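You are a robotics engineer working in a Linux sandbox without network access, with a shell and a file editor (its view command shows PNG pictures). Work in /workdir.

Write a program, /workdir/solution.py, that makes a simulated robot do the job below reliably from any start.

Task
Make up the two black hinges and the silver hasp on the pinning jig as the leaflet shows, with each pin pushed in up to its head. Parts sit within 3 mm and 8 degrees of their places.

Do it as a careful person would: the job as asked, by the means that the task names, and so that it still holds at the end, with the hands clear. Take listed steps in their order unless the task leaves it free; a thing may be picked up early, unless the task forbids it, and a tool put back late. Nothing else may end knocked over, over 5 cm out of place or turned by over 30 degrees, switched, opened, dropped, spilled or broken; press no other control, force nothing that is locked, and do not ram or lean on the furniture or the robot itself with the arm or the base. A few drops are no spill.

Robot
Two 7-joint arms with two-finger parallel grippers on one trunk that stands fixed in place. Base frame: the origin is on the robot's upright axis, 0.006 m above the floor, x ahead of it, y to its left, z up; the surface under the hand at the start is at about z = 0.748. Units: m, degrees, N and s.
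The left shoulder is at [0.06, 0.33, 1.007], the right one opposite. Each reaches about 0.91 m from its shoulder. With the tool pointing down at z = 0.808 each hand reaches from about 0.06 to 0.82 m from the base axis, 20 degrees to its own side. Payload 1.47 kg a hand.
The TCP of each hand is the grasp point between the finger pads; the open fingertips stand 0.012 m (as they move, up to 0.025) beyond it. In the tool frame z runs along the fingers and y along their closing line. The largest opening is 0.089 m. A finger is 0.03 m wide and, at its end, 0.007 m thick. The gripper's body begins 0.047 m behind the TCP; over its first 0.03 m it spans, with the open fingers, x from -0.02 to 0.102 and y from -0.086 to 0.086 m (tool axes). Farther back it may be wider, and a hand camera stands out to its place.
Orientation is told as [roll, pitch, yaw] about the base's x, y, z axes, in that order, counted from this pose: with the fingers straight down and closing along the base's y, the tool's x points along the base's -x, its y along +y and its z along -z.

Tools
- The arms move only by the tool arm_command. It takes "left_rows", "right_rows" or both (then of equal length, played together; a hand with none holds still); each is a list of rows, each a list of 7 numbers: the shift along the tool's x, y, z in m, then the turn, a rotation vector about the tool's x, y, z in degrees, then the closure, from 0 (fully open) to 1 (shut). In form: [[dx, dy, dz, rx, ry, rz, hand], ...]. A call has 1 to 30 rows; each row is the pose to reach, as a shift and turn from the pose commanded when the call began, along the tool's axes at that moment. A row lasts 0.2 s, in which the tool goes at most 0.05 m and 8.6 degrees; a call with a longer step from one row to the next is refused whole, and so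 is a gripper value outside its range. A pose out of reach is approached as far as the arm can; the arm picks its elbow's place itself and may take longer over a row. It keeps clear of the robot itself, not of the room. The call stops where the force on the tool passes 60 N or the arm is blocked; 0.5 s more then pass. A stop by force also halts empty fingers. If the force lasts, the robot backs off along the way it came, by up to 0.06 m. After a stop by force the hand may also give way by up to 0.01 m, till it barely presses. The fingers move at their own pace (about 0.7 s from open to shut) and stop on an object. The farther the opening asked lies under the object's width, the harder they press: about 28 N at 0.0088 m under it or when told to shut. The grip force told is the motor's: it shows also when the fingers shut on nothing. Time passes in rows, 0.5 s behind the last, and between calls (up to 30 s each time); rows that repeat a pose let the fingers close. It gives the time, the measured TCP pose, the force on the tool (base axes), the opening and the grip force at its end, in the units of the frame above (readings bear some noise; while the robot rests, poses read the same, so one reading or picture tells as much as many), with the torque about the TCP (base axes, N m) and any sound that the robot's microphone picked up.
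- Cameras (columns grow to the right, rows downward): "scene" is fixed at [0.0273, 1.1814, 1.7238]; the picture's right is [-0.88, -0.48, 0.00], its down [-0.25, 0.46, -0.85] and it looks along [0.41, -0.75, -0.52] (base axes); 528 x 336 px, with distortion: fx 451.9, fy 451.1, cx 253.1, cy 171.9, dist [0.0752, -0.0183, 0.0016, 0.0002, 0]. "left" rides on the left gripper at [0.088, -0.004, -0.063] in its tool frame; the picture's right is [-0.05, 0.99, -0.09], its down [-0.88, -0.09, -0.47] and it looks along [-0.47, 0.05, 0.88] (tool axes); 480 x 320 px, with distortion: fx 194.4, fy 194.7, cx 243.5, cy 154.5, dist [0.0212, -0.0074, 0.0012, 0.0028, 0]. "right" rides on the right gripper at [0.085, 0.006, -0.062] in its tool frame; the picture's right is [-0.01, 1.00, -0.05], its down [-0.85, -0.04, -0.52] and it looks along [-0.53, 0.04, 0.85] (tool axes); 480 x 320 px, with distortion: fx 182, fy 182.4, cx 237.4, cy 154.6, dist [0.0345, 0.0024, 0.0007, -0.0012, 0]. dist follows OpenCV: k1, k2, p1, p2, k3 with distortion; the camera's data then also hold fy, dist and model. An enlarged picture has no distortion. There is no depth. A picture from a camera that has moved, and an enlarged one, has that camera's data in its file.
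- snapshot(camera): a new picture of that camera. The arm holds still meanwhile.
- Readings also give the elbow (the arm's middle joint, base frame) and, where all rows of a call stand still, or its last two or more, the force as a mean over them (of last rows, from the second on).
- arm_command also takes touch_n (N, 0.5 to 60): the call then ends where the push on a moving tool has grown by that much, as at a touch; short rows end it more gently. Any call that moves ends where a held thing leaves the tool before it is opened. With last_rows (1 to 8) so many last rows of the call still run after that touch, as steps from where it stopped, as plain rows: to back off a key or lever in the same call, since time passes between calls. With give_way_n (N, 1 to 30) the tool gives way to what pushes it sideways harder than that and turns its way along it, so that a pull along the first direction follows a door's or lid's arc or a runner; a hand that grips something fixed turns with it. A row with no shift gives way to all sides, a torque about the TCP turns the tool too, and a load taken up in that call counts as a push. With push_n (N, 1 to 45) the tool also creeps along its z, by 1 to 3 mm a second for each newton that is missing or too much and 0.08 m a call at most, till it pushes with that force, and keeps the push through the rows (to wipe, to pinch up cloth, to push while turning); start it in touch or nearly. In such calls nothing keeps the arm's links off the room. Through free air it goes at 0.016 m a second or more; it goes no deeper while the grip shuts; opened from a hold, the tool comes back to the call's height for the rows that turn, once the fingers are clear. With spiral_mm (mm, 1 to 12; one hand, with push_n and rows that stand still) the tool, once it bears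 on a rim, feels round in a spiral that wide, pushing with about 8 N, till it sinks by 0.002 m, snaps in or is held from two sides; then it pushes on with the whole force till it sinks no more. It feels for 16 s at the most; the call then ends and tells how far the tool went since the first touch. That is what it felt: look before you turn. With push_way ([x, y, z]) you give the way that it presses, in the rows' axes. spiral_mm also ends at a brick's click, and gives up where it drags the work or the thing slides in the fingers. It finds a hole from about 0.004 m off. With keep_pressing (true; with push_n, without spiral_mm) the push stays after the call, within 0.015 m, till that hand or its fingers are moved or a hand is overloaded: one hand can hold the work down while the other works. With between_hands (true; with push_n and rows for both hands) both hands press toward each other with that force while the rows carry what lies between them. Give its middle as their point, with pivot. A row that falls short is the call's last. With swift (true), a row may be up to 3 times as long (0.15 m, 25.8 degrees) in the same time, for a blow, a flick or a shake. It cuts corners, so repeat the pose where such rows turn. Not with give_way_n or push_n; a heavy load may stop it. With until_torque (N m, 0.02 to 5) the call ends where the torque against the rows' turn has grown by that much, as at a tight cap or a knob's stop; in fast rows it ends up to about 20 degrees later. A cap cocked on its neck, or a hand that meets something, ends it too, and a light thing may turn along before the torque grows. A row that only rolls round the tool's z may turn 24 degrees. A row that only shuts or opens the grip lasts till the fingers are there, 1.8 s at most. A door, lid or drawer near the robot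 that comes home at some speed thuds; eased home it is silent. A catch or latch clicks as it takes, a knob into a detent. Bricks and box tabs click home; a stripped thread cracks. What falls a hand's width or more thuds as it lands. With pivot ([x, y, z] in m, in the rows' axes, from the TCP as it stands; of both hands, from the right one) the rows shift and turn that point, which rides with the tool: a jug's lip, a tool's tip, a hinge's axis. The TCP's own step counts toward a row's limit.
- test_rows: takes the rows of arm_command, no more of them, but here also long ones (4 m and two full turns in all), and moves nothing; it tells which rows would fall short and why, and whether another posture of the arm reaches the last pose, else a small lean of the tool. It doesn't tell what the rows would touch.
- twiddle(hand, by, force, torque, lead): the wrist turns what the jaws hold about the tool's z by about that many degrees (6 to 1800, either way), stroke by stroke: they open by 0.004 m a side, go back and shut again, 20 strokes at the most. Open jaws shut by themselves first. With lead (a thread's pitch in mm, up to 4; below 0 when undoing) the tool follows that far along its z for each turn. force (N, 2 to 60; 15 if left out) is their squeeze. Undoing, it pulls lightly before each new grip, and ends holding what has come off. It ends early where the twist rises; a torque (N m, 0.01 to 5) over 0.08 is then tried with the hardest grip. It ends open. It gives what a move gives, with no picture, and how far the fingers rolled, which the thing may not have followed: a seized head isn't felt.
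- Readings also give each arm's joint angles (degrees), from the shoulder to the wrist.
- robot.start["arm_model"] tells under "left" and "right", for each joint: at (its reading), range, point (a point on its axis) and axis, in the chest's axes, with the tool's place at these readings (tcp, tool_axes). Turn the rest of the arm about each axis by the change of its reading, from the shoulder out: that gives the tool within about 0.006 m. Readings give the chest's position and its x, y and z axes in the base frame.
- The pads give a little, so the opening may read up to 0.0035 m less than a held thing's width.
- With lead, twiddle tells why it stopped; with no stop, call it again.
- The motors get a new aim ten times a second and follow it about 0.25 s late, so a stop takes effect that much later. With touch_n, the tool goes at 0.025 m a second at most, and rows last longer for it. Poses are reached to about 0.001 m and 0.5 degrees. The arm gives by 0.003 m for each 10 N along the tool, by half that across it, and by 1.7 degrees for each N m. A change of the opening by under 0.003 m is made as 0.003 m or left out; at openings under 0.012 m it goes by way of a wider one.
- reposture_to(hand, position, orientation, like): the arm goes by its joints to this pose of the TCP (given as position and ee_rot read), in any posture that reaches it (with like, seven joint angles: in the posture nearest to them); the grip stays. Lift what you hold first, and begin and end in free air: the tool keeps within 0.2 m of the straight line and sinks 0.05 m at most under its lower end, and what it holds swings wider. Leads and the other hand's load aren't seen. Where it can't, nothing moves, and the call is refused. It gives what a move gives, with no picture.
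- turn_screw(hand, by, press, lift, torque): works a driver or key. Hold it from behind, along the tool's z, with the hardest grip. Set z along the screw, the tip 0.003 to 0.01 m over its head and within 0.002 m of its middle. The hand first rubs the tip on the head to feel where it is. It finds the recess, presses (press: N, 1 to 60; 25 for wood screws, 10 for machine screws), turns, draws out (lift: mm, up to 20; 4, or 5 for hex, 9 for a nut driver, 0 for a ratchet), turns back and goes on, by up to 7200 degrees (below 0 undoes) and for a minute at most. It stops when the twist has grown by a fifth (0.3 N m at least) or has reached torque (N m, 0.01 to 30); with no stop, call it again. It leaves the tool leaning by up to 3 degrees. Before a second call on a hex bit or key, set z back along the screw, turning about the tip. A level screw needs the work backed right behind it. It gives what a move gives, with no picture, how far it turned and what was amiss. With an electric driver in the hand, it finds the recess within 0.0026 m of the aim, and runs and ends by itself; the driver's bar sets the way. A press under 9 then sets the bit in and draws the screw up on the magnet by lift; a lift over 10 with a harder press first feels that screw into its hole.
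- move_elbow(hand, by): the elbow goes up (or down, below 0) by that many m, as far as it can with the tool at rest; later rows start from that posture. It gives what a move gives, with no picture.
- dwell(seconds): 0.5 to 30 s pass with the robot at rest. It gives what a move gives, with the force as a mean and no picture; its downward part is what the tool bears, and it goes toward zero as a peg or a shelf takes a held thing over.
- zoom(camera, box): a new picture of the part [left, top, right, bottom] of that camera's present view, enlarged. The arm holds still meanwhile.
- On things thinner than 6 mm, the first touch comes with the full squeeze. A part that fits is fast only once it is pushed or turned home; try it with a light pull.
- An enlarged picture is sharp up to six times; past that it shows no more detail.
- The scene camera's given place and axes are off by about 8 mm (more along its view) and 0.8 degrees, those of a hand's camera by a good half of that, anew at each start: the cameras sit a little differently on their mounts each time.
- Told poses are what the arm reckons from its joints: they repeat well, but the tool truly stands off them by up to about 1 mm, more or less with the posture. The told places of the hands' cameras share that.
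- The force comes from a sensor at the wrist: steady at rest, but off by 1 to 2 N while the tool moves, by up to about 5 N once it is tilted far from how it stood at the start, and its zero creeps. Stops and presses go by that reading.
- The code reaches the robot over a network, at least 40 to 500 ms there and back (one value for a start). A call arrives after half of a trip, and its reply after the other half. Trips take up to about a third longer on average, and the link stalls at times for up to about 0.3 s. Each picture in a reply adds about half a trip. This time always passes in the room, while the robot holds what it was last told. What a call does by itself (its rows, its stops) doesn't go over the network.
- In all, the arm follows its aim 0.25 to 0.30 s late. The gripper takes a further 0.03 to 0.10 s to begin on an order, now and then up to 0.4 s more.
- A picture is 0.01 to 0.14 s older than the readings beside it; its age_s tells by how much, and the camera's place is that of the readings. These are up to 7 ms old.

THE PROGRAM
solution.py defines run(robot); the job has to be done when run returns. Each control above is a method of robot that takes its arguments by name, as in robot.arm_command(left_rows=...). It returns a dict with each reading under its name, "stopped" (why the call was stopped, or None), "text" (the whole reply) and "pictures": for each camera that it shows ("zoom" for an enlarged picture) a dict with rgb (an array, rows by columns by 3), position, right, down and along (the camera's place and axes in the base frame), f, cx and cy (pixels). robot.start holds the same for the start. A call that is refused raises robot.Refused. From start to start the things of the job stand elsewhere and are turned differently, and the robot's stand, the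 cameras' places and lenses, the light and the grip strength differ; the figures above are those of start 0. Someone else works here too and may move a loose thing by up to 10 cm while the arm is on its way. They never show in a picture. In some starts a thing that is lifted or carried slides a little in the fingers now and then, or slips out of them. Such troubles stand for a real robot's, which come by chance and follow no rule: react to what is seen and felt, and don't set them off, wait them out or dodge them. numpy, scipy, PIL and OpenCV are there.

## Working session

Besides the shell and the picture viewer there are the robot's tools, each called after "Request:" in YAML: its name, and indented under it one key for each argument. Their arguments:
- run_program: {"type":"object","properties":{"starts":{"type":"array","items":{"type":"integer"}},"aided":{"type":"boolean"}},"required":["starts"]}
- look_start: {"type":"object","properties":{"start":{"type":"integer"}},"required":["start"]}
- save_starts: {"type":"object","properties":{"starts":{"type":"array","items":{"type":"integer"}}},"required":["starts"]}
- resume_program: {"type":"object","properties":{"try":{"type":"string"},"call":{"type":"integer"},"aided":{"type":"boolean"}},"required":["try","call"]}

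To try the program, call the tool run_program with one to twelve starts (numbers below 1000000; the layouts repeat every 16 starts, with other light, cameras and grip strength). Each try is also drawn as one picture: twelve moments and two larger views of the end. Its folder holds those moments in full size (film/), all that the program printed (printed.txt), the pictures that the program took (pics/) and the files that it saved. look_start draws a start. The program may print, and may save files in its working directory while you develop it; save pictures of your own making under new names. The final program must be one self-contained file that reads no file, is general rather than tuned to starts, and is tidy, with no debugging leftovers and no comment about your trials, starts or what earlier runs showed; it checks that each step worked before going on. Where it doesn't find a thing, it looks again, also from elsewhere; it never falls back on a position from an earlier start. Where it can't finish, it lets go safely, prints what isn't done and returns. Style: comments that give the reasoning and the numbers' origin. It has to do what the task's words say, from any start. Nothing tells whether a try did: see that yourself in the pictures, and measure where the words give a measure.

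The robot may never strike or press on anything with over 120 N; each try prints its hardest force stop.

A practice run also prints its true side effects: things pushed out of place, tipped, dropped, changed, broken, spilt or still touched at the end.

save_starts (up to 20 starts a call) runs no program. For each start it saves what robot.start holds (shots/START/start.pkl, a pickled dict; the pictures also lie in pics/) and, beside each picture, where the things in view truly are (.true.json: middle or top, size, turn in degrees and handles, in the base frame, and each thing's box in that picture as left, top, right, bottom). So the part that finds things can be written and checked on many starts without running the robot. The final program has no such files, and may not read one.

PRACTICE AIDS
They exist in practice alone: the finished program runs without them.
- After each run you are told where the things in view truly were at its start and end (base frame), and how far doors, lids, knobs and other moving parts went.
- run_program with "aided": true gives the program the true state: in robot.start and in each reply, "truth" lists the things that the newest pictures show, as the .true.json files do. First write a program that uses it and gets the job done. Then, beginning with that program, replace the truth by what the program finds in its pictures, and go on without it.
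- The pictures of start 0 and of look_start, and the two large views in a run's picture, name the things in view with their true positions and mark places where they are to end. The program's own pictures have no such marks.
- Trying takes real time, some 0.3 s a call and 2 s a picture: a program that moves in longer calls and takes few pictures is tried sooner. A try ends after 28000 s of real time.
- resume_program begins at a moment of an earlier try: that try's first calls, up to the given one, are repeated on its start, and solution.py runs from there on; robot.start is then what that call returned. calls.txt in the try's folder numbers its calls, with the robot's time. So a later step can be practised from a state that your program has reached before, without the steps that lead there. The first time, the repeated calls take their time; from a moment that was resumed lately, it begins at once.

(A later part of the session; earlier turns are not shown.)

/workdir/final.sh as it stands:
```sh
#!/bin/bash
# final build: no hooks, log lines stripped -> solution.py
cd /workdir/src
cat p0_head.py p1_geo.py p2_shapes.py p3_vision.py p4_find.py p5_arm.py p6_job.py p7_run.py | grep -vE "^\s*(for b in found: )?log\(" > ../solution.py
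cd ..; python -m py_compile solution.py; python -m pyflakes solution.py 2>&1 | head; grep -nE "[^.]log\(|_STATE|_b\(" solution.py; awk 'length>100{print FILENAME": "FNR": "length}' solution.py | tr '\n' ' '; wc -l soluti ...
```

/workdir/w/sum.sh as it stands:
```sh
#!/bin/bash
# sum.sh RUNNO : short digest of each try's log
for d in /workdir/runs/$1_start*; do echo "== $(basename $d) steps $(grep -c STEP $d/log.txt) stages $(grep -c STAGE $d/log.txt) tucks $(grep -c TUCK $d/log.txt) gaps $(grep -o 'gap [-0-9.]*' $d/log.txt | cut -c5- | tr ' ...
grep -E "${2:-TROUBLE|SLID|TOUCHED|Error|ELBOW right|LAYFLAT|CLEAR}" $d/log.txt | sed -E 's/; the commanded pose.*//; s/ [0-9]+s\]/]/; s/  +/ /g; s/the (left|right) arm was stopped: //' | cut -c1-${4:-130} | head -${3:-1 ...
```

Request:
run_program:
  starts: [85]

```text
start 85: the program ran to its end; ended at 1006 s after 674 calls; force stops 0; side effects: none; picture: runs/047_start85/film.png
truly, at the start (base frame, m): outer hinge leaf middle [0.595, 0.101, 0.765], turned -117.0 degrees; inner hinge leaf middle [0.664, -0.347, 0.762], turned -77.0 degrees; long hinge pin middle [0.649, -0.075, 0.761], turned -78.0 degrees; outer hinge leaf middle [0.555, 0.02, 0.765], turned -117.0 degrees; inner hinge leaf middle [0.683, -0.431, 0.762], turned -77.0 degrees; long hinge pin middle [0.658, -0.115, 0.761], turned -78.0 degrees; outer hasp leaf middle [0.629, 0.17, 0.765], turned 86.0 degrees; slotted hasp strap middle [0.709, -0.544, 0.762], turned -77.0 degrees; long hinge pin middle [0.667, -0.156, 0.761], turned -78.0 degrees; trunk staple middle [0.718, 0.104, 0.747], turned 143.0 degrees; outer leaf board middle [0.596, 0.102, 0.746], turned -117.0 degrees; pin board middle [0.666, -0.145, 0.748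], turned -78.0 degrees
truly, at the end (base frame, m): outer hinge leaf middle [0.772, 0.043, 0.773], turned -89.0 degrees; inner hinge leaf middle [0.772, 0.005, 0.773], turned -91.0 degrees; long hinge pin middle [0.765, -0.097, 0.773], turned -89.0 degrees; outer hinge leaf middle [0.771, -0.078, 0.773], turned -89.0 degrees; inner hinge leaf middle [0.771, -0.116, 0.773], turned -91.0 degrees; long hinge pin middle [0.766, 0.024, 0.773], turned -89.0 degrees; outer hasp leaf middle [0.77, -0.198, 0.773], turned -89.0 degrees; slotted hasp strap middle [0.769, -0.263, 0.773], turned -92.0 degrees; long hinge pin middle [0.764, -0.217, 0.773], turned -89.0 degrees; trunk staple middle [0.769, -0.29, 0.777], turned 90.0 degrees; large thumb nut middle [0.642, 0.48, 0.752], turned -56.0 degrees; inner leaf board middle [0.689, -0.456, 0.745], turned -77.0 degrees; large thumb nut middle [0.61, 0.528, 0.752], turned -56.0 degrees; pin board middle [0.666, -0.145, 0.748], turned -78.0 degrees; outer leaf board middle [0.596, 0.102, 0.746], turned -117.0 degrees; spacer sleeve middle [0.579, 0.574, 0.755], turned -56.0 degrees
```

```bash
cd /workdir && w/sum.sh 047 "TROUBLE|Error|RESCUE|MISSED|DRAG|CLEAR"; ./final.sh
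```

```text
== 047_start85 steps 11 stages 1 tucks 1 gaps 30.73 -0.08 39.62 -0.55 39.58 -0.40  [672 1001s] RESULT None
[63] TROUBLE the staple isn't where it was
python3.13: No module named pyflakes
2030 solution.py
```

```bash
cd /workdir && sed -n 1,640p solution.py
```

```text
"""Makes up two black hinges and a silver hasp on the pinning jig, in the leaflet's order.

The hands' cameras find the jig and the parts by fitting their known shapes to the edges in the
pictures; a touch on the jig gives its height and the size of the kit. Each part is pinched, looked
at again over the jig and lowered into its place. Each pin is started with the fingers round its
head and pushed home with a fingertip. Every step ends with a look at the result, and a part that
has been moved, has slid or has fallen is sought and taken again.
"""
import contextlib
import functools
import itertools

import cv2
import numpy as np
from scipy.spatial.transform import Rotation

# ---------------------------------------------------------------------------------------------
# Geometry. Lengths are in mm, angles in degrees, poses are 4 x 4 matrices in the base frame.
# ---------------------------------------------------------------------------------------------

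X, Y, Z = np.eye(3)


def unit(v):
    return v / np.maximum(np.linalg.norm(v, axis=-1, keepdims=True), 1e-12)


def wrap(angle):
    return (angle + 180.0) % 360.0 - 180.0


def bearing(v):
    return np.degrees(np.arctan2(v[1], v[0]))


def shift(v):
    pose = np.eye(4)
    pose[:3, 3] = v
    return pose


def turn(rotvec, about=(0.0, 0.0, 0.0)):
    """The pose change that turns by a rotation vector about a point."""
    pose = np.eye(4)
    pose[:3, :3] = Rotation.from_rotvec(np.asarray(rotvec, float), degrees=True).as_matrix()
    pose[:3, 3] = about - pose[:3, :3] @ about
    return pose


def turn_between(a, b):
    """The rotation vector (base axes) that takes the axes of pose a to those of pose b."""
    return Rotation.from_matrix(b[:3, :3] @ a[:3, :3].T).as_rotvec(degrees=True)


def swing(a, b):
    """The shortest rotation vector that takes direction a to direction b."""
    axis = np.cross(a, b)
    return unit(axis) * np.degrees(np.arctan2(np.linalg.norm(axis), a @ b))


def apply(pose, points):
    return np.asarray(points, float) @ pose[:3, :3].T + pose[:3, 3]


def inverse(pose):
    return np.linalg.inv(pose)


def norm(v):
    return float(np.linalg.norm(v))


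def spread(reach, step):
    """Evenly spaced values from -reach to reach, with 0 among them."""
    count = int(np.ceil(reach / step))
    return np.linspace(-reach, reach, 2 * count + 1)


# ---------------------------------------------------------------------------------------------
# Shapes. The kit comes in different sizes, but all of it grows by one factor. Its measures are
# given for size 1, at which a leaf is 50 mm wide; they are the proportions that enlarged
# pictures of the parts show. The factor itself is measured on the jig at each start.
# ---------------------------------------------------------------------------------------------

SHEET = 2.4                       # thickness of all plates
KNUCKLE = 5.7                     # outer radius of a knuckle, and height of its axis
LEAF_LENGTH, LEAF_HALF = 42.0, 25.0
HOLE_X, OUTER_HOLE_Y, INNER_HOLE_Y = 28.0, 16.0, 10.0
PEG_HEIGHT, POCKET_DEPTH = 7.0, 4.0
PITCH = 115.0                     # from one hinge axis to the next on the jig
SLOT_X = 70.0                     # from the hasp's axis to its slot, and so to the staple
LOOP_HALF, LOOP_TOP = 9.0, 26.4   # the staple's upright loop
PIN_LENGTH, HEAD_LENGTH, HEAD_RADIUS = 51.0, 13.7, 5.8
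SHANK_LENGTH, SHANK_RADIUS = 47.4, 2.45   # a pin between its head and its tapered tip
NO_EDGES = np.zeros((0, 3)), np.zeros((0, 3))


def rounded_box(x0, x1, y0, y1, radius):
    """An anticlockwise outline; radius is one value, or one for each corner from (x1, y1) on."""
    points = []
    corners = [(x1, y1, 1, 1), (x0, y1, -1, 1), (x0, y0, -1, -1), (x1, y0, 1, -1)]
    for i, ((x, y, sx, sy), r) in enumerate(zip(corners, np.broadcast_to(radius, 4))):
        angles = np.radians(90 * i + np.linspace(0, 90, 13))
        points.append(np.c_[x - sx * r + r * np.cos(angles), y - sy * r + r * np.sin(angles)])
    return np.vstack(points)


def ring(x, y, radius):
    return rounded_box(x - radius, x + radius, y - radius, y + radius, radius)


def along_outline(outline, spacing):
    """Evenly spaced points on a closed outline, with their tangents."""
    closed = np.vstack([outline, outline[:1]])
    run = np.r_[0, np.cumsum(np.linalg.norm(np.diff(closed, axis=0), axis=1) + 1e-9)]
    count = max(12, int(run[-1] / spacing))
    marks = (np.arange(count) + 0.5) * run[-1] / count

    def at(s):
        return np.column_stack([np.interp(s, run, column) for column in closed.T])

    return at(marks), unit(at(marks + 0.2) - at(marks - 0.2))


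class Plate:
    """A convex outline with holes, between two heights of its own frame."""

    def __init__(self, outline, low, high, holes=(), frame=np.eye(4), hides=True, spacing=1.2):
        loops = [along_outline(outline, spacing)] + [along_outline(h[::-1], 1.0) for h in holes]
        self.points, self.tangents = (np.vstack(part) for part in zip(*loops))
        self.low, self.high, self.frame, self.hides = low, high, frame, hides
        self.hull = apply(frame, [[*p, z] for p in outline[::2] for z in (low, high)])

    def edges(self, eye, blur, dark):
        """Points and tangents of the edges seen from eye.

        A wall that is seen has two edges. Where they lie closer than blur, they merge into the
        stronger one: the outer one for a dark part, the rim of the face for a bright one.
        """
        eye = apply(inverse(self.frame), eye)
        near, far = (self.high, self.low) if eye[2] > self.low else (self.low, self.high)
        flat = np.zeros(len(self.points))
        rim, foot = np.c_[self.points, flat + near], np.c_[self.points, flat + far]
        tangents = np.c_[self.tangents, flat]
        wall = (np.cross(tangents, Z) * unit(eye - rim)).sum(1) * (self.high - self.low)
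        merged = (wall > 0) & (wall < blur)
        use_rim = ~(merged & dark)
        use_foot = (wall >= blur) | (merged & dark)
        return (apply(self.frame, np.vstack([rim[use_rim], foot[use_foot]])),
                np.vstack([tangents[use_rim], tangents[use_foot]]) @ self.frame[:3, :3].T)


class Turned:
    """A convex solid of revolution about the z of its own frame; profile lists (z, radius)."""

    hides = True

    def __init__(self, profile, frame, bright_end=False):
        self.profile, self.frame, self.bright_end = np.array(profile, float), frame, bright_end
        angles = np.radians(np.arange(0, 360, 20))
        self.hull = apply(frame, [[r * np.cos(a), r * np.sin(a), z]
                                  for z, r in profile for a in angles])

    def edges(self, eye, blur, dark):
        """Points and anticlockwise tangents of the outline seen from eye, and of a bright end."""
        eye = apply(inverse(self.frame), eye)
        steps = unit(np.diff(self.profile, axis=0))
        faces = np.vstack([[-1, 0], np.c_[-steps[:, 1], steps[:, 0]], [1, 0]])
        points, tangents = [], []
        for i, (z, r) in enumerate(self.profile):
            angles = np.linspace(0, 2 * np.pi, max(12, int(6 * r)), endpoint=False)
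            radial = np.c_[np.cos(angles), np.sin(angles), 0 * angles]
            circle = r * radial + z * Z
            before, after = (((f[0] * Z + f[1] * radial) * (eye - circle)).sum(1) > 0
                             for f in faces[i:i + 2])
            keep = before != after
            if self.bright_end and i == len(steps):
                keep |= after
            points.append(circle[keep])
            tangents.append(np.cross(Z, radial)[keep])
        for (z0, r0), (z1, r1) in zip(self.profile, self.profile[1:]):
            cosine = (r0 + (r1 - r0) / (z1 - z0) * (eye[2] - z0)) / max(norm(eye[:2]), 1e-6)
            count = int((z1 - z0) / 1.0)
            if abs(cosine) < 1 and count:
                for angle in np.arctan2(eye[1], eye[0]) + np.arccos(cosine) * np.array([1, -1]):
                    radial = np.array([np.cos(angle), np.sin(angle), 0])
                    a, b = r0 * radial + z0 * Z, r1 * radial + z1 * Z
                    points.append(a + np.outer((np.arange(count) + 0.5) / count, b - a))
                    tangents.append(np.tile(unit(b - a), (count, 1)))
        points, tangents = np.vstack(points), np.vstack(tangents)
        outward = points - Z * self.profile[[0, -1], 0].mean()
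        tangents *= np.sign((np.cross(tangents, eye - points) * outward).sum(1, keepdims=True))
        return apply(self.frame, points), tangents @ self.frame[:3, :3].T


class Block:
    """A box that hides what lies behind it, but whose own edges aren't used."""

    hides = True

    def __init__(self, xs, ys, zs):
        self.hull = np.array(list(itertools.product(xs, ys, zs)), float)

    def edges(self, eye, blur, dark):
        return NO_EDGES


class Slab:
    """A convex outline in x and z, between two values of y, that shows only its silhouette."""

    hides = True

    def __init__(self, outline, ys):
        self.hull = np.array([[x, y, z] for x, z in outline[::2] for y in ys])

    def edges(self, eye, blur, dark):
        rays = self.hull - eye
        rays = apply(turn(swing(rays.mean(0), Z)), rays)
        order = cv2.convexHull(np.float32(rays[:, :2] / rays[:, 2:]), returnPoints=False)
        return along_outline(self.hull[order.ravel()], 0.5)


class Shifted:
    """A piece of a part, as a piece of the jig that the part lies on."""

    def __init__(self, piece, offset, dark):
        self.piece, self.offset, self.dark = piece, np.array(offset), dark
        self.hull, self.hides = piece.hull + offset, piece.hides

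    def edges(self, eye, blur, dark):
        points, tangents = self.piece.edges(eye - self.offset, blur, self.dark)
        return points + self.offset, tangents


class Shape:
    def __init__(self, name, colour, pieces):
        self.name, self.colour, self.pieces = name, colour, pieces
        self.hull = np.vstack([piece.hull for piece in pieces])
        self.middle = (self.hull.min(0) + self.hull.max(0)) / 2
        # Each piece's lowest and highest corner, widened by what a part's place is unsure.
        self.boxes = np.array([[p.hull.min(0) - 0.7, p.hull.max(0) + 0.7] for p in pieces])

    def filling(self):
        """Points that fill the boxes, closer together than a peg or a pin's shank is thick."""
        return np.vstack([list(itertools.product(*[(a + b) / 2 + spread((b - a) / 2, 5.0)
                                                   for a, b in box.T])) for box in self.boxes])


class Body:
    """A shape with a pose and a size; support is the share of its edges that a picture showed."""

    def __init__(self, shape, pose, size=1.0, support=0.0):
        self.shape, self.pose, self.size, self.support = shape, pose, size, support

    def at(self, points):
        return apply(self.pose, self.size * np.asarray(points, float))

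    def local(self, points):
        return apply(inverse(self.pose), points) / self.size

    def moved(self, change):
        return Body(self.shape, change @ self.pose, self.size, self.support)

    def covers(self, point, margin):
        """Whether the point lies within the margin of the body, as seen from above."""
        half = np.ptp(self.shape.hull, axis=0) / 2 + margin / self.size
        return bool((np.abs(self.local(point) - self.shape.middle) < half)[:2].all())

    def overlaps(self, other):
        return self.covers(other.middle, 8.0) or other.covers(self.middle, 8.0)

    def is_under(self, other):
        """Whether the body would meet the other as it rises. Lying on it doesn't count."""
        starts = other.local(self.at(self.shape.filling) + 4.5 * Z)
        rises = (other.shape.boxes[:, :, None] - starts) / (other.pose[2, :3] + 1e-9)
        enter, leave = rises.min(1).max(2), rises.max(1).min(2)
        return bool((np.maximum(enter, 0) < leave).any())

    @property
    def middle(self):
        return self.at(self.shape.middle)

    @property
    def tilt(self):
        return norm(swing(Z, self.pose[:3, 2]))

    @property
    def corners(self):
        return self.at(self.shape.hull)


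# Every part's axes are those of the jig once the part is in its place: x along the jig towards
# the pocket, y the way the pins go in, z up. A leaf's origin lies under the middle of its
# hinge axis, the staple's under its middle, a pin's on its axis where the head begins.
ALONG_Y = turn([-90, 0, 0])
UPRIGHT = turn([90, 0, 0])


def leaf_shape(name, colour, side, length, half_width, hole_y, knuckles, slots=()):
    x0, x1 = sorted([6.3 * side, length * side])
    holes = [ring(HOLE_X * side, y, 2.9) for y in (-hole_y, hole_y)] + list(slots)
    pieces = [Plate(rounded_box(x0, x1, -half_width, half_width, 2.0), 0.0, SHEET, holes)]
    for y0, y1 in knuckles:
        profile = [(y0, KNUCKLE - 0.5), (y0 + 0.5, KNUCKLE), (y1 - 0.5, KNUCKLE),
                   (y1, KNUCKLE - 0.5)]
        pieces.append(Turned(profile, shift([0, 0, KNUCKLE]) @ ALONG_Y))
        pieces.append(Block([2.0 * side, 8.0 * side], [y0 + 0.5, y1 - 0.5], [0.0, SHEET]))
    return Shape(name, colour, pieces)


END_KNUCKLES, MIDDLE_KNUCKLE = [(-LEAF_HALF, -11.2), (11.2, LEAF_HALF)], [(-10.3, 10.3)]
OUTER = leaf_shape("outer hinge leaf", "black", -1, LEAF_LENGTH, LEAF_HALF, OUTER_HOLE_Y,
                   END_KNUCKLES)
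HASP = leaf_shape("outer hasp leaf", "silver", -1, LEAF_LENGTH, LEAF_HALF, OUTER_HOLE_Y,
                  END_KNUCKLES)
INNER = leaf_shape("inner hinge leaf", "black", 1, LEAF_LENGTH, LEAF_HALF, INNER_HOLE_Y,
                   MIDDLE_KNUCKLE)
STRAP = leaf_shape("hasp strap", "silver", 1, 94.0, 17.0, INNER_HOLE_Y, MIDDLE_KNUCKLE,
                   [rounded_box(SLOT_X - 10.2, SLOT_X + 10.2, -2.4, 2.4, 0.0)])
STAPLE = Shape("staple", "silver", [
    Plate(rounded_box(-14, 14, -19, 19, 3.0), 0.0, SHEET, [ring(0, y, 2.1) for y in (-12, 12)],
          hides=False),
    Plate(rounded_box(-LOOP_HALF, LOOP_HALF, SHEET, LOOP_TOP, [LOOP_HALF, LOOP_HALF, 0, 0]),
          -1.5, 1.5, [ring(0, LOOP_TOP - LOOP_HALF, 4.3)], UPRIGHT)])
PIN = Shape("pin", "brass", [
    Turned([(-HEAD_LENGTH, 3.85), (-11.6, HEAD_RADIUS), (-0.5, HEAD_RADIUS), (0, 5.3)], ALONG_Y),
    Turned([(0, SHANK_RADIUS), (SHANK_LENGTH, SHANK_RADIUS), (PIN_LENGTH, 1.0)], ALONG_Y)])


def unrolled(body):
    """A pin's roll means nothing; it is told with its x axis level."""
    if body.shape is not PIN:
        return body
    pose = body.pose.copy()
    pose[:3, 0] = unit(np.cross(pose[:3, 1], Z))
    pose[:3, 2] = np.cross(pose[:3, 0], pose[:3, 1])
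    return Body(PIN, pose, body.size, body.support)


# The jig's origin lies on its top, under the middle hinge. Its near side is flush with the
# leaves, so that the pins' heads hang free.
JIG_X, JIG_Y, JIG_HEIGHT = (-170.0, 225.0), (-LEAF_HALF, 40.0), 32.0
PEG_PLACES = [(joint * PITCH + x, side * y) for joint in (-1, 0, 1) for side in (-1, 1)
              for x, y in ((-HOLE_X, OUTER_HOLE_Y), (HOLE_X, INNER_HOLE_Y))]
< truncated lines 346-354 >
...G = 88.9
PAD_HALF, FINGER_THICKNESS = 15.0, 7.0


def fingertip_reach(opening):
    """How far the tips stand beyond the TCP: they swing on links 55 mm long, from the 12 mm of
    the open hand to 25 mm at the most, as the robot's description has it."""
    return np.sqrt(55.0 ** 2 - (opening / 2 - 9.0) ** 2) - 30.0


@functools.cache
def finger_shape(opening):
    """Each finger is a pad, a plate behind it and a rib, and hangs on a link. The measures are
    those of its silhouette; z counts from the tip and y outwards from the pad's face."""
    tip, pieces = fingertip_reach(opening), []
    for side in (-1, 1):
        for half, end, radius, ys in [(14.83, -1.0, 3.5, (0.04, 2.1)),
                                      (15.63, -1.74, 0.5, (1.56, 7.0)),
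                                      (7.5, -10.65, 0.5, (5.0, 14.0))]:
            pieces.append(Slab(rounded_box(-half, half, tip - 38, tip + end, radius),
                               side * (opening / 2 + np.array(ys))))
        for half, end, ys in [(15.0, -36.0, (0.0, 7.0)), (14.0, -36.0, (5.0, 18.5))]:
            pieces.append(Block([-half, half], side * (opening / 2 + np.array(ys)),
                                [tip - 70, tip + end]))
    return Shape("fingers", "black", pieces)


# ---------------------------------------------------------------------------------------------
# Measuring with pictures: a body's edges are projected, and its pose is changed until they lie
# on the edges that the picture shows.
# ---------------------------------------------------------------------------------------------

DIRECTIONS = 24   # edge normals are sorted into steps of 15 degrees


class Picture:
    """An enlarged (and so undistorted) picture of a hand's camera."""

    def __init__(self, data, tool, mount, opening):
        self.rgb = data["rgb"].astype(np.float32)
        self.f, self.centre = float(data["f"]), np.array([data["cx"], data["cy"]], float)
        self.limit = np.array(self.rgb.shape[1::-1]) - 1
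        self.fingers, self.cache = Body(finger_shape(opening), tool), {}
        self.locate(tool, mount)
        clear = np.ones(self.rgb.shape[:2], np.uint8)
        for piece in self.fingers.shape.pieces:
            corners = self.project(self.fingers.at(piece.hull))
            cv2.fillConvexPoly(clear, cv2.convexHull(corners.astype(np.int32)), 0)
        clear[[0, -1]] = clear[:, [0, -1]] = 0
        self.clearance = cv2.distanceTransform(clear, cv2.DIST_L2, 3)   # to fingers and border

    def locate(self, tool, mount):
        self.tool, self.camera, self.fingers.pose = tool, tool @ mount, tool

    @property
    def eye(self):
        return self.camera[:3, 3]

    def project(self, points):
        seen = (points - self.eye) @ self.camera[:3, :3]
        return self.f * seen[..., :2] / np.maximum(seen[..., 2:], 1.0) + self.centre

    def sample(self, values, points):
        columns, rows = np.clip(self.project(points) + 0.5, 0, self.limit).astype(int).T
        return values[rows, columns]

    def shows(self, points):
        return self.sample(self.clearance, points) > 2

    def pixel_size(self, point):
        return max((point - self.eye) @ self.camera[:3, 2], 20.0) / self.f

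    def holds(self, pixels, margin=3):
        return ((pixels >= margin) & (pixels <= self.limit - margin)).all(-1)

    def meets(self, corners):
        pixels = self.project(corners)
        return (pixels.max(0) > 0).all() and (pixels.min(0) < self.limit).all()

    def covered(self, pixels, corners, margin):
        """Which pixels lie in the picture of the convex solid with these corners."""
        hull = cv2.convexHull(self.project(corners).astype(np.float32))[:, 0].astype(float)
        sides = unit(np.roll(hull, -1, axis=0) - hull)
        outward = np.vstack([np.c_[sides[:, 1], -sides[:, 0]], np.eye(2), -np.eye(2)])
        return (pixels @ outward.T < (hull @ outward.T).max(0) + margin).all(-1)

    def contrast(self, colour):
        """The channels in which things of this colour stand out, in units of their grain.

        Brass is hardly brighter than wood and carries streaks of light, but nothing else is so
        poor in blue. For all else, brightness and both colour differences are used.
        """
        key = colour == "brass"
        if key not in self.cache:
            r, g, b = cv2.split(cv2.GaussianBlur(self.rgb, (0, 0), 0.9 if key else 0.7))
            if key:
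                channels = (600 * (0.3 * r + 0.7 * g - b) / (r + g + b + 60))[..., None]
            else:
                channels = np.dstack([(r + g + b) / 3, r - g, (r + g) / 2 - b])
                channels *= 100 / max(np.median(channels[..., 0]), 30.0)
            grain = np.median(np.linalg.norm(np.diff(channels, axis=1), axis=2))
            self.cache[key] = np.ascontiguousarray(channels / max(grain, 1.0), np.float32)
        return self.cache[key]

    def edge_maps(self, colour, blur):
        """For each direction of the normal, how much each pixel looks like such an edge."""
        key = (colour == "brass", round(blur, 1))
        if key not in self.cache:
            self.cache[key] = edge_maps(self.contrast(colour), key[1])
        return self.cache[key]


def edge_maps(channels, blur):
    smooth = cv2.GaussianBlur(channels, (0, 0), blur).reshape(channels.shape)
    gy, gx = np.gradient(smooth * np.float32(np.hypot(blur, 1.0)), axis=(0, 1))
    xx, xy, yy = (gx * gx).sum(2), (gx * gy).sum(2), (gy * gy).sum(2)
    energy = xx + yy + 1e-6
    strength = energy / (energy + 16.0)   # an edge of four times the grain counts half
    maps = []
    for angle in np.arange(DIRECTIONS) * 2 * np.pi / DIRECTIONS:
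        c, s = float(np.cos(angle)), float(np.sin(angle))
        agreement = np.maximum(2 * (c * c * xx + 2 * c * s * xy + s * s * yy) / energy - 1, 0)
        if channels.shape[2] == 1:   # brass: the one channel must fall on the way out
            agreement *= c * gx[..., 0] + s * gy[..., 0] < 0
        maps.append(strength * agreement ** 2)
    return np.array(maps, np.float32)


def direction_index(normals):
    angles = np.arctan2(normals[..., 1], normals[..., 0])
    return np.round(angles * DIRECTIONS / (2 * np.pi)).astype(int) % DIRECTIONS


def visible_edges(body, picture, others=()):
    """The body's edge points that nothing hides: (points, pixels, outward normals there)."""
    if body.shape.name == "fingers":   # each picture has its own opening
        body = Body(picture.fingers.shape, body.pose)
    pixel = picture.pixel_size(body.middle)
    eye, dark = body.local(picture.eye), body.shape.colour == "black"
    pieces = [piece for piece in body.shape.pieces if picture.meets(body.at(piece.hull))]
    found = [piece.edges(eye, 3 * pixel / body.size, dark) for piece in pieces] or [NO_EDGES]
    owner = np.concatenate([np.full(len(p), i) for i, (p, _) in enumerate(found)])
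    points, tangents = (np.vstack(part) for part in zip(*found))
    pixels = picture.project(body.at(points))
    run = picture.project(body.at(points + 0.1 * tangents)) - pixels
    keep, margin = picture.holds(pixels), 2.0 + 0.5 / pixel
    if body.shape.name != "fingers":
        keep[keep] = picture.clearance[tuple(pixels[keep, ::-1].astype(int).T)] > margin
    for i, piece in enumerate(pieces):
        if piece.hides:
            keep &= (owner == i) | ~picture.covered(pixels, body.at(piece.hull), 0.5)
    for other in others:
        if picture.meets(other.corners):
            for piece in other.shape.pieces:
                keep &= ~picture.covered(pixels, other.at(piece.hull), margin)
    return body.at(points[keep]), pixels[keep], unit(np.c_[-run[keep, 1], run[keep, 0]])


def nearest_edges(picture, colour, pixels, normals, reach):
    """For each pixel, the way along its normal to the likeliest edge, and that edge's weight."""
    channels = picture.contrast(colour)
    way = np.arange(-reach - 1.0, reach + 1.01, 0.25)
    lines = []
    for aside in (-1.5, 0.0, 1.5):
        start = pixels + aside * np.c_[normals[:, 1], -normals[:, 0]]
        grid = (start[:, None] + way[None, :, None] * normals[:, None]).astype(np.float32)
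        values = cv2.remap(channels, grid, None, cv2.INTER_CUBIC, borderMode=cv2.BORDER_REPLICATE)
        lines.append(values.reshape(len(pixels), len(way), -1))
    profile = sum(lines) / 3
    fall, way = profile[:, :-4] - profile[:, 4:], way[3:-3]
    slope = np.maximum(fall[..., 0], 0) if colour == "brass" else np.linalg.norm(fall, axis=2)
    before, here, after = slope[:, :-2], slope[:, 1:-1], slope[:, 2:]
    crosswise = np.linalg.norm(lines[2] - lines[0], axis=2)[:, 3:-3] / 3
    strength = ((here >= after) & (here > before) & (here > 1.5 * crosswise)) * here ** 2
    strength /= here ** 2 + max(9.0, 0.04 * np.median(here.max(1)) ** 2)
    best = (np.arange(len(pixels)), (strength * np.exp(-0.5 * (way / reach) ** 2)).argmax(1))
    bend = np.minimum(before[best] - 2 * here[best] + after[best], -1e-6)
    between = np.clip(0.125 * (before[best] - after[best]) / bend, -0.125, 0.125)
    return way[best[1]] + between, strength[best]


def best_of(body, picture, changes, step, others=()):
    """The body under that one of the pose changes with which its edges match the picture best."""
    points, _, normals = visible_edges(body, picture, others)
    if len(points) < 10:
        return body
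    every = max(1, len(points) // 150)
    points, normals = points[::every], normals[::every]
    blur = float(np.clip(0.5 * step / picture.pixel_size(body.middle), 0.6, 3.0))
    maps = picture.edge_maps(body.shape.colour, blur)
    changes = np.asarray(changes)
    tried = points @ changes[:, :3, :3].transpose(0, 2, 1) + changes[:, None, :3, 3]
    pixels = np.clip(np.round(picture.project(tried)).astype(int), 0, picture.limit)
    scores = maps[direction_index(normals), pixels[..., 1], pixels[..., 0]].mean(1)
    return body.moved(changes[scores.argmax()])


def combined(turns, *shifts):
    """All pose changes that are made up of one of the turns and one shift out of each list."""
    sums = np.zeros((1, 3))
    for options in shifts:
        sums = (sums[:, None] + np.asarray(options)[None]).reshape(-1, 3)
    changes = np.repeat(np.asarray(turns)[:, None], len(sums), axis=1)
    changes[..., :3, 3] += sums
    return changes.reshape(-1, 4, 4)


def search_level(body, picture, reach, yaw, height=0.0, others=()):
    """Tries the body at other places, headings and heights (along the line of sight)."""
    step = max(1.0, picture.pixel_size(body.middle))
    sight = body.middle - picture.eye
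    lever = np.linalg.norm(body.corners - body.middle, axis=1).max()
    turns = [turn(a * Z, body.middle) for a in spread(yaw, np.degrees(1.3 * step / lever))]
    changes = combined(turns, np.outer(spread(reach, step), X), np.outer(spread(reach, step), Y),
                       np.outer(spread(height, step * norm(sight) / lever), sight / sight[2]))
    return best_of(body, picture, changes, step, others)


def edge_equations(body, picture, others, reach):
    """Each edge point's miss (pixels) and weight, and how the miss changes with the body's shift
    (mm), its turn about its middle (degrees), its growth (a fraction) and its glare (pixels):
    a bright face spreads over all its edges, into its holes as well as outwards."""
    points, pixels, normals = visible_edges(body, picture, others)
    if not len(points):
        return np.zeros(0), np.zeros(0), np.zeros((0, 8))
    miss, weight = nearest_edges(picture, body.shape.colour, pixels, normals, reach)
    axes = picture.camera[:3, :3]
    depth = (points - picture.eye) @ axes[:, 2]
    pull = np.c_[picture.f * normals, -((pixels - picture.centre) * normals).sum(1)]
    pull = pull @ axes.T / depth[:, None]
    lever = points - body.middle
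    return miss, weight, np.c_[pull, np.radians(np.cross(lever, pull)), (lever * pull).sum(1),
                               np.ones(len(miss))]


def fit(body, pictures, others=(), height=10.0, tilt=0.0, yaw=10.0, grow=0.0, reach=5.0):
    """The body fitted to the pictures' edges, which are sought up to reach pixels away.

    height (mm), tilt, yaw (degrees) and grow (a fraction) tell how unsure the given body is in
    these respects; 0 keeps them as they are.
    """
    doubt = np.maximum([10.0, 10.0, height, tilt, tilt, yaw, grow, 0.3], 1e-6)
    total, support = np.zeros(8), 0.0
    least = max(1.5, 0.5 / min(picture.pixel_size(body.middle) for picture in pictures))
    for now in np.r_[np.geomspace(max(reach, 1.5 * least), least, 7), least]:
        found = [edge_equations(body, picture, others, now) for picture in pictures]
        miss, weight, slopes = (np.concatenate(part) for part in zip(*found))
        if len(miss) < 20:
            return Body(body.shape, body.pose, body.size, 0.0)
        miss = miss - total[7]
        near = np.maximum(0.9, 0.25 * np.linalg.norm(slopes[:, :3], axis=1))   # pixels, or 0.25 mm
        support = float(np.mean((np.abs(miss) < near) & (weight > 0.3)))
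        step = np.zeros(8)
        for _ in range(3):   # misses beyond a third of the reach count less and less
            trust = weight / (1 + ((miss - slopes @ step) / (now / 3)) ** 2) ** 2
            step = np.linalg.solve(slopes.T @ (slopes * trust[:, None]) + np.diag(doubt ** -2),
                                   slopes.T @ (miss * trust) - total / doubt ** 2)
        total += step
        middle = body.middle
        body = Body(body.shape, turn(step[3:6]) @ body.pose, body.size * (1 + step[6]))
        body = body.moved(shift(middle + step[:3] - body.middle))
    body.support = support
    return body


def refit(body, pictures, others=()):
    """The body fitted to the pictures. One picture tells height and tilt only to about a
    millimetre and three degrees, so they are changed only where that fits clearly better."""
    kept = fit(body, pictures, others, height=0.2)
    free = fit(fit(body, pictures, others, tilt=8.0, reach=12.0), pictures, others, tilt=8.0)
    return free if free.support > kept.support + 0.1 else kept


def true_mount(pictures, mount):
    """Where the camera really sits on the hand, from pictures of the fingers; None if they don't
    show it. The told place is off by about 4 mm, and by more along the view: three times that
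    is searched across the view and five times along it."""
    for picture in pictures:
        picture.locate(np.eye(4), mount)
    fingers, (right, down, along) = pictures[0].fingers, mount[:3, :3].T
    for across, deep, step in ((12.0, 20.0, 1.0), (1.5, 4.0, 0.4)):
        changes = combined([np.eye(4)], np.outer(spread(across, step), right),
                           np.outer(spread(across, step), down),
                           np.outer(spread(deep, 2 * step), along))
        fingers = best_of(fingers, pictures[0], changes, step)
    fingers = fit(fit(fingers, pictures, yaw=0.0, reach=8.0), pictures, tilt=0.05, yaw=0.05)
    return inverse(fingers.pose) @ mount if fingers.support > 0.6 else None
```

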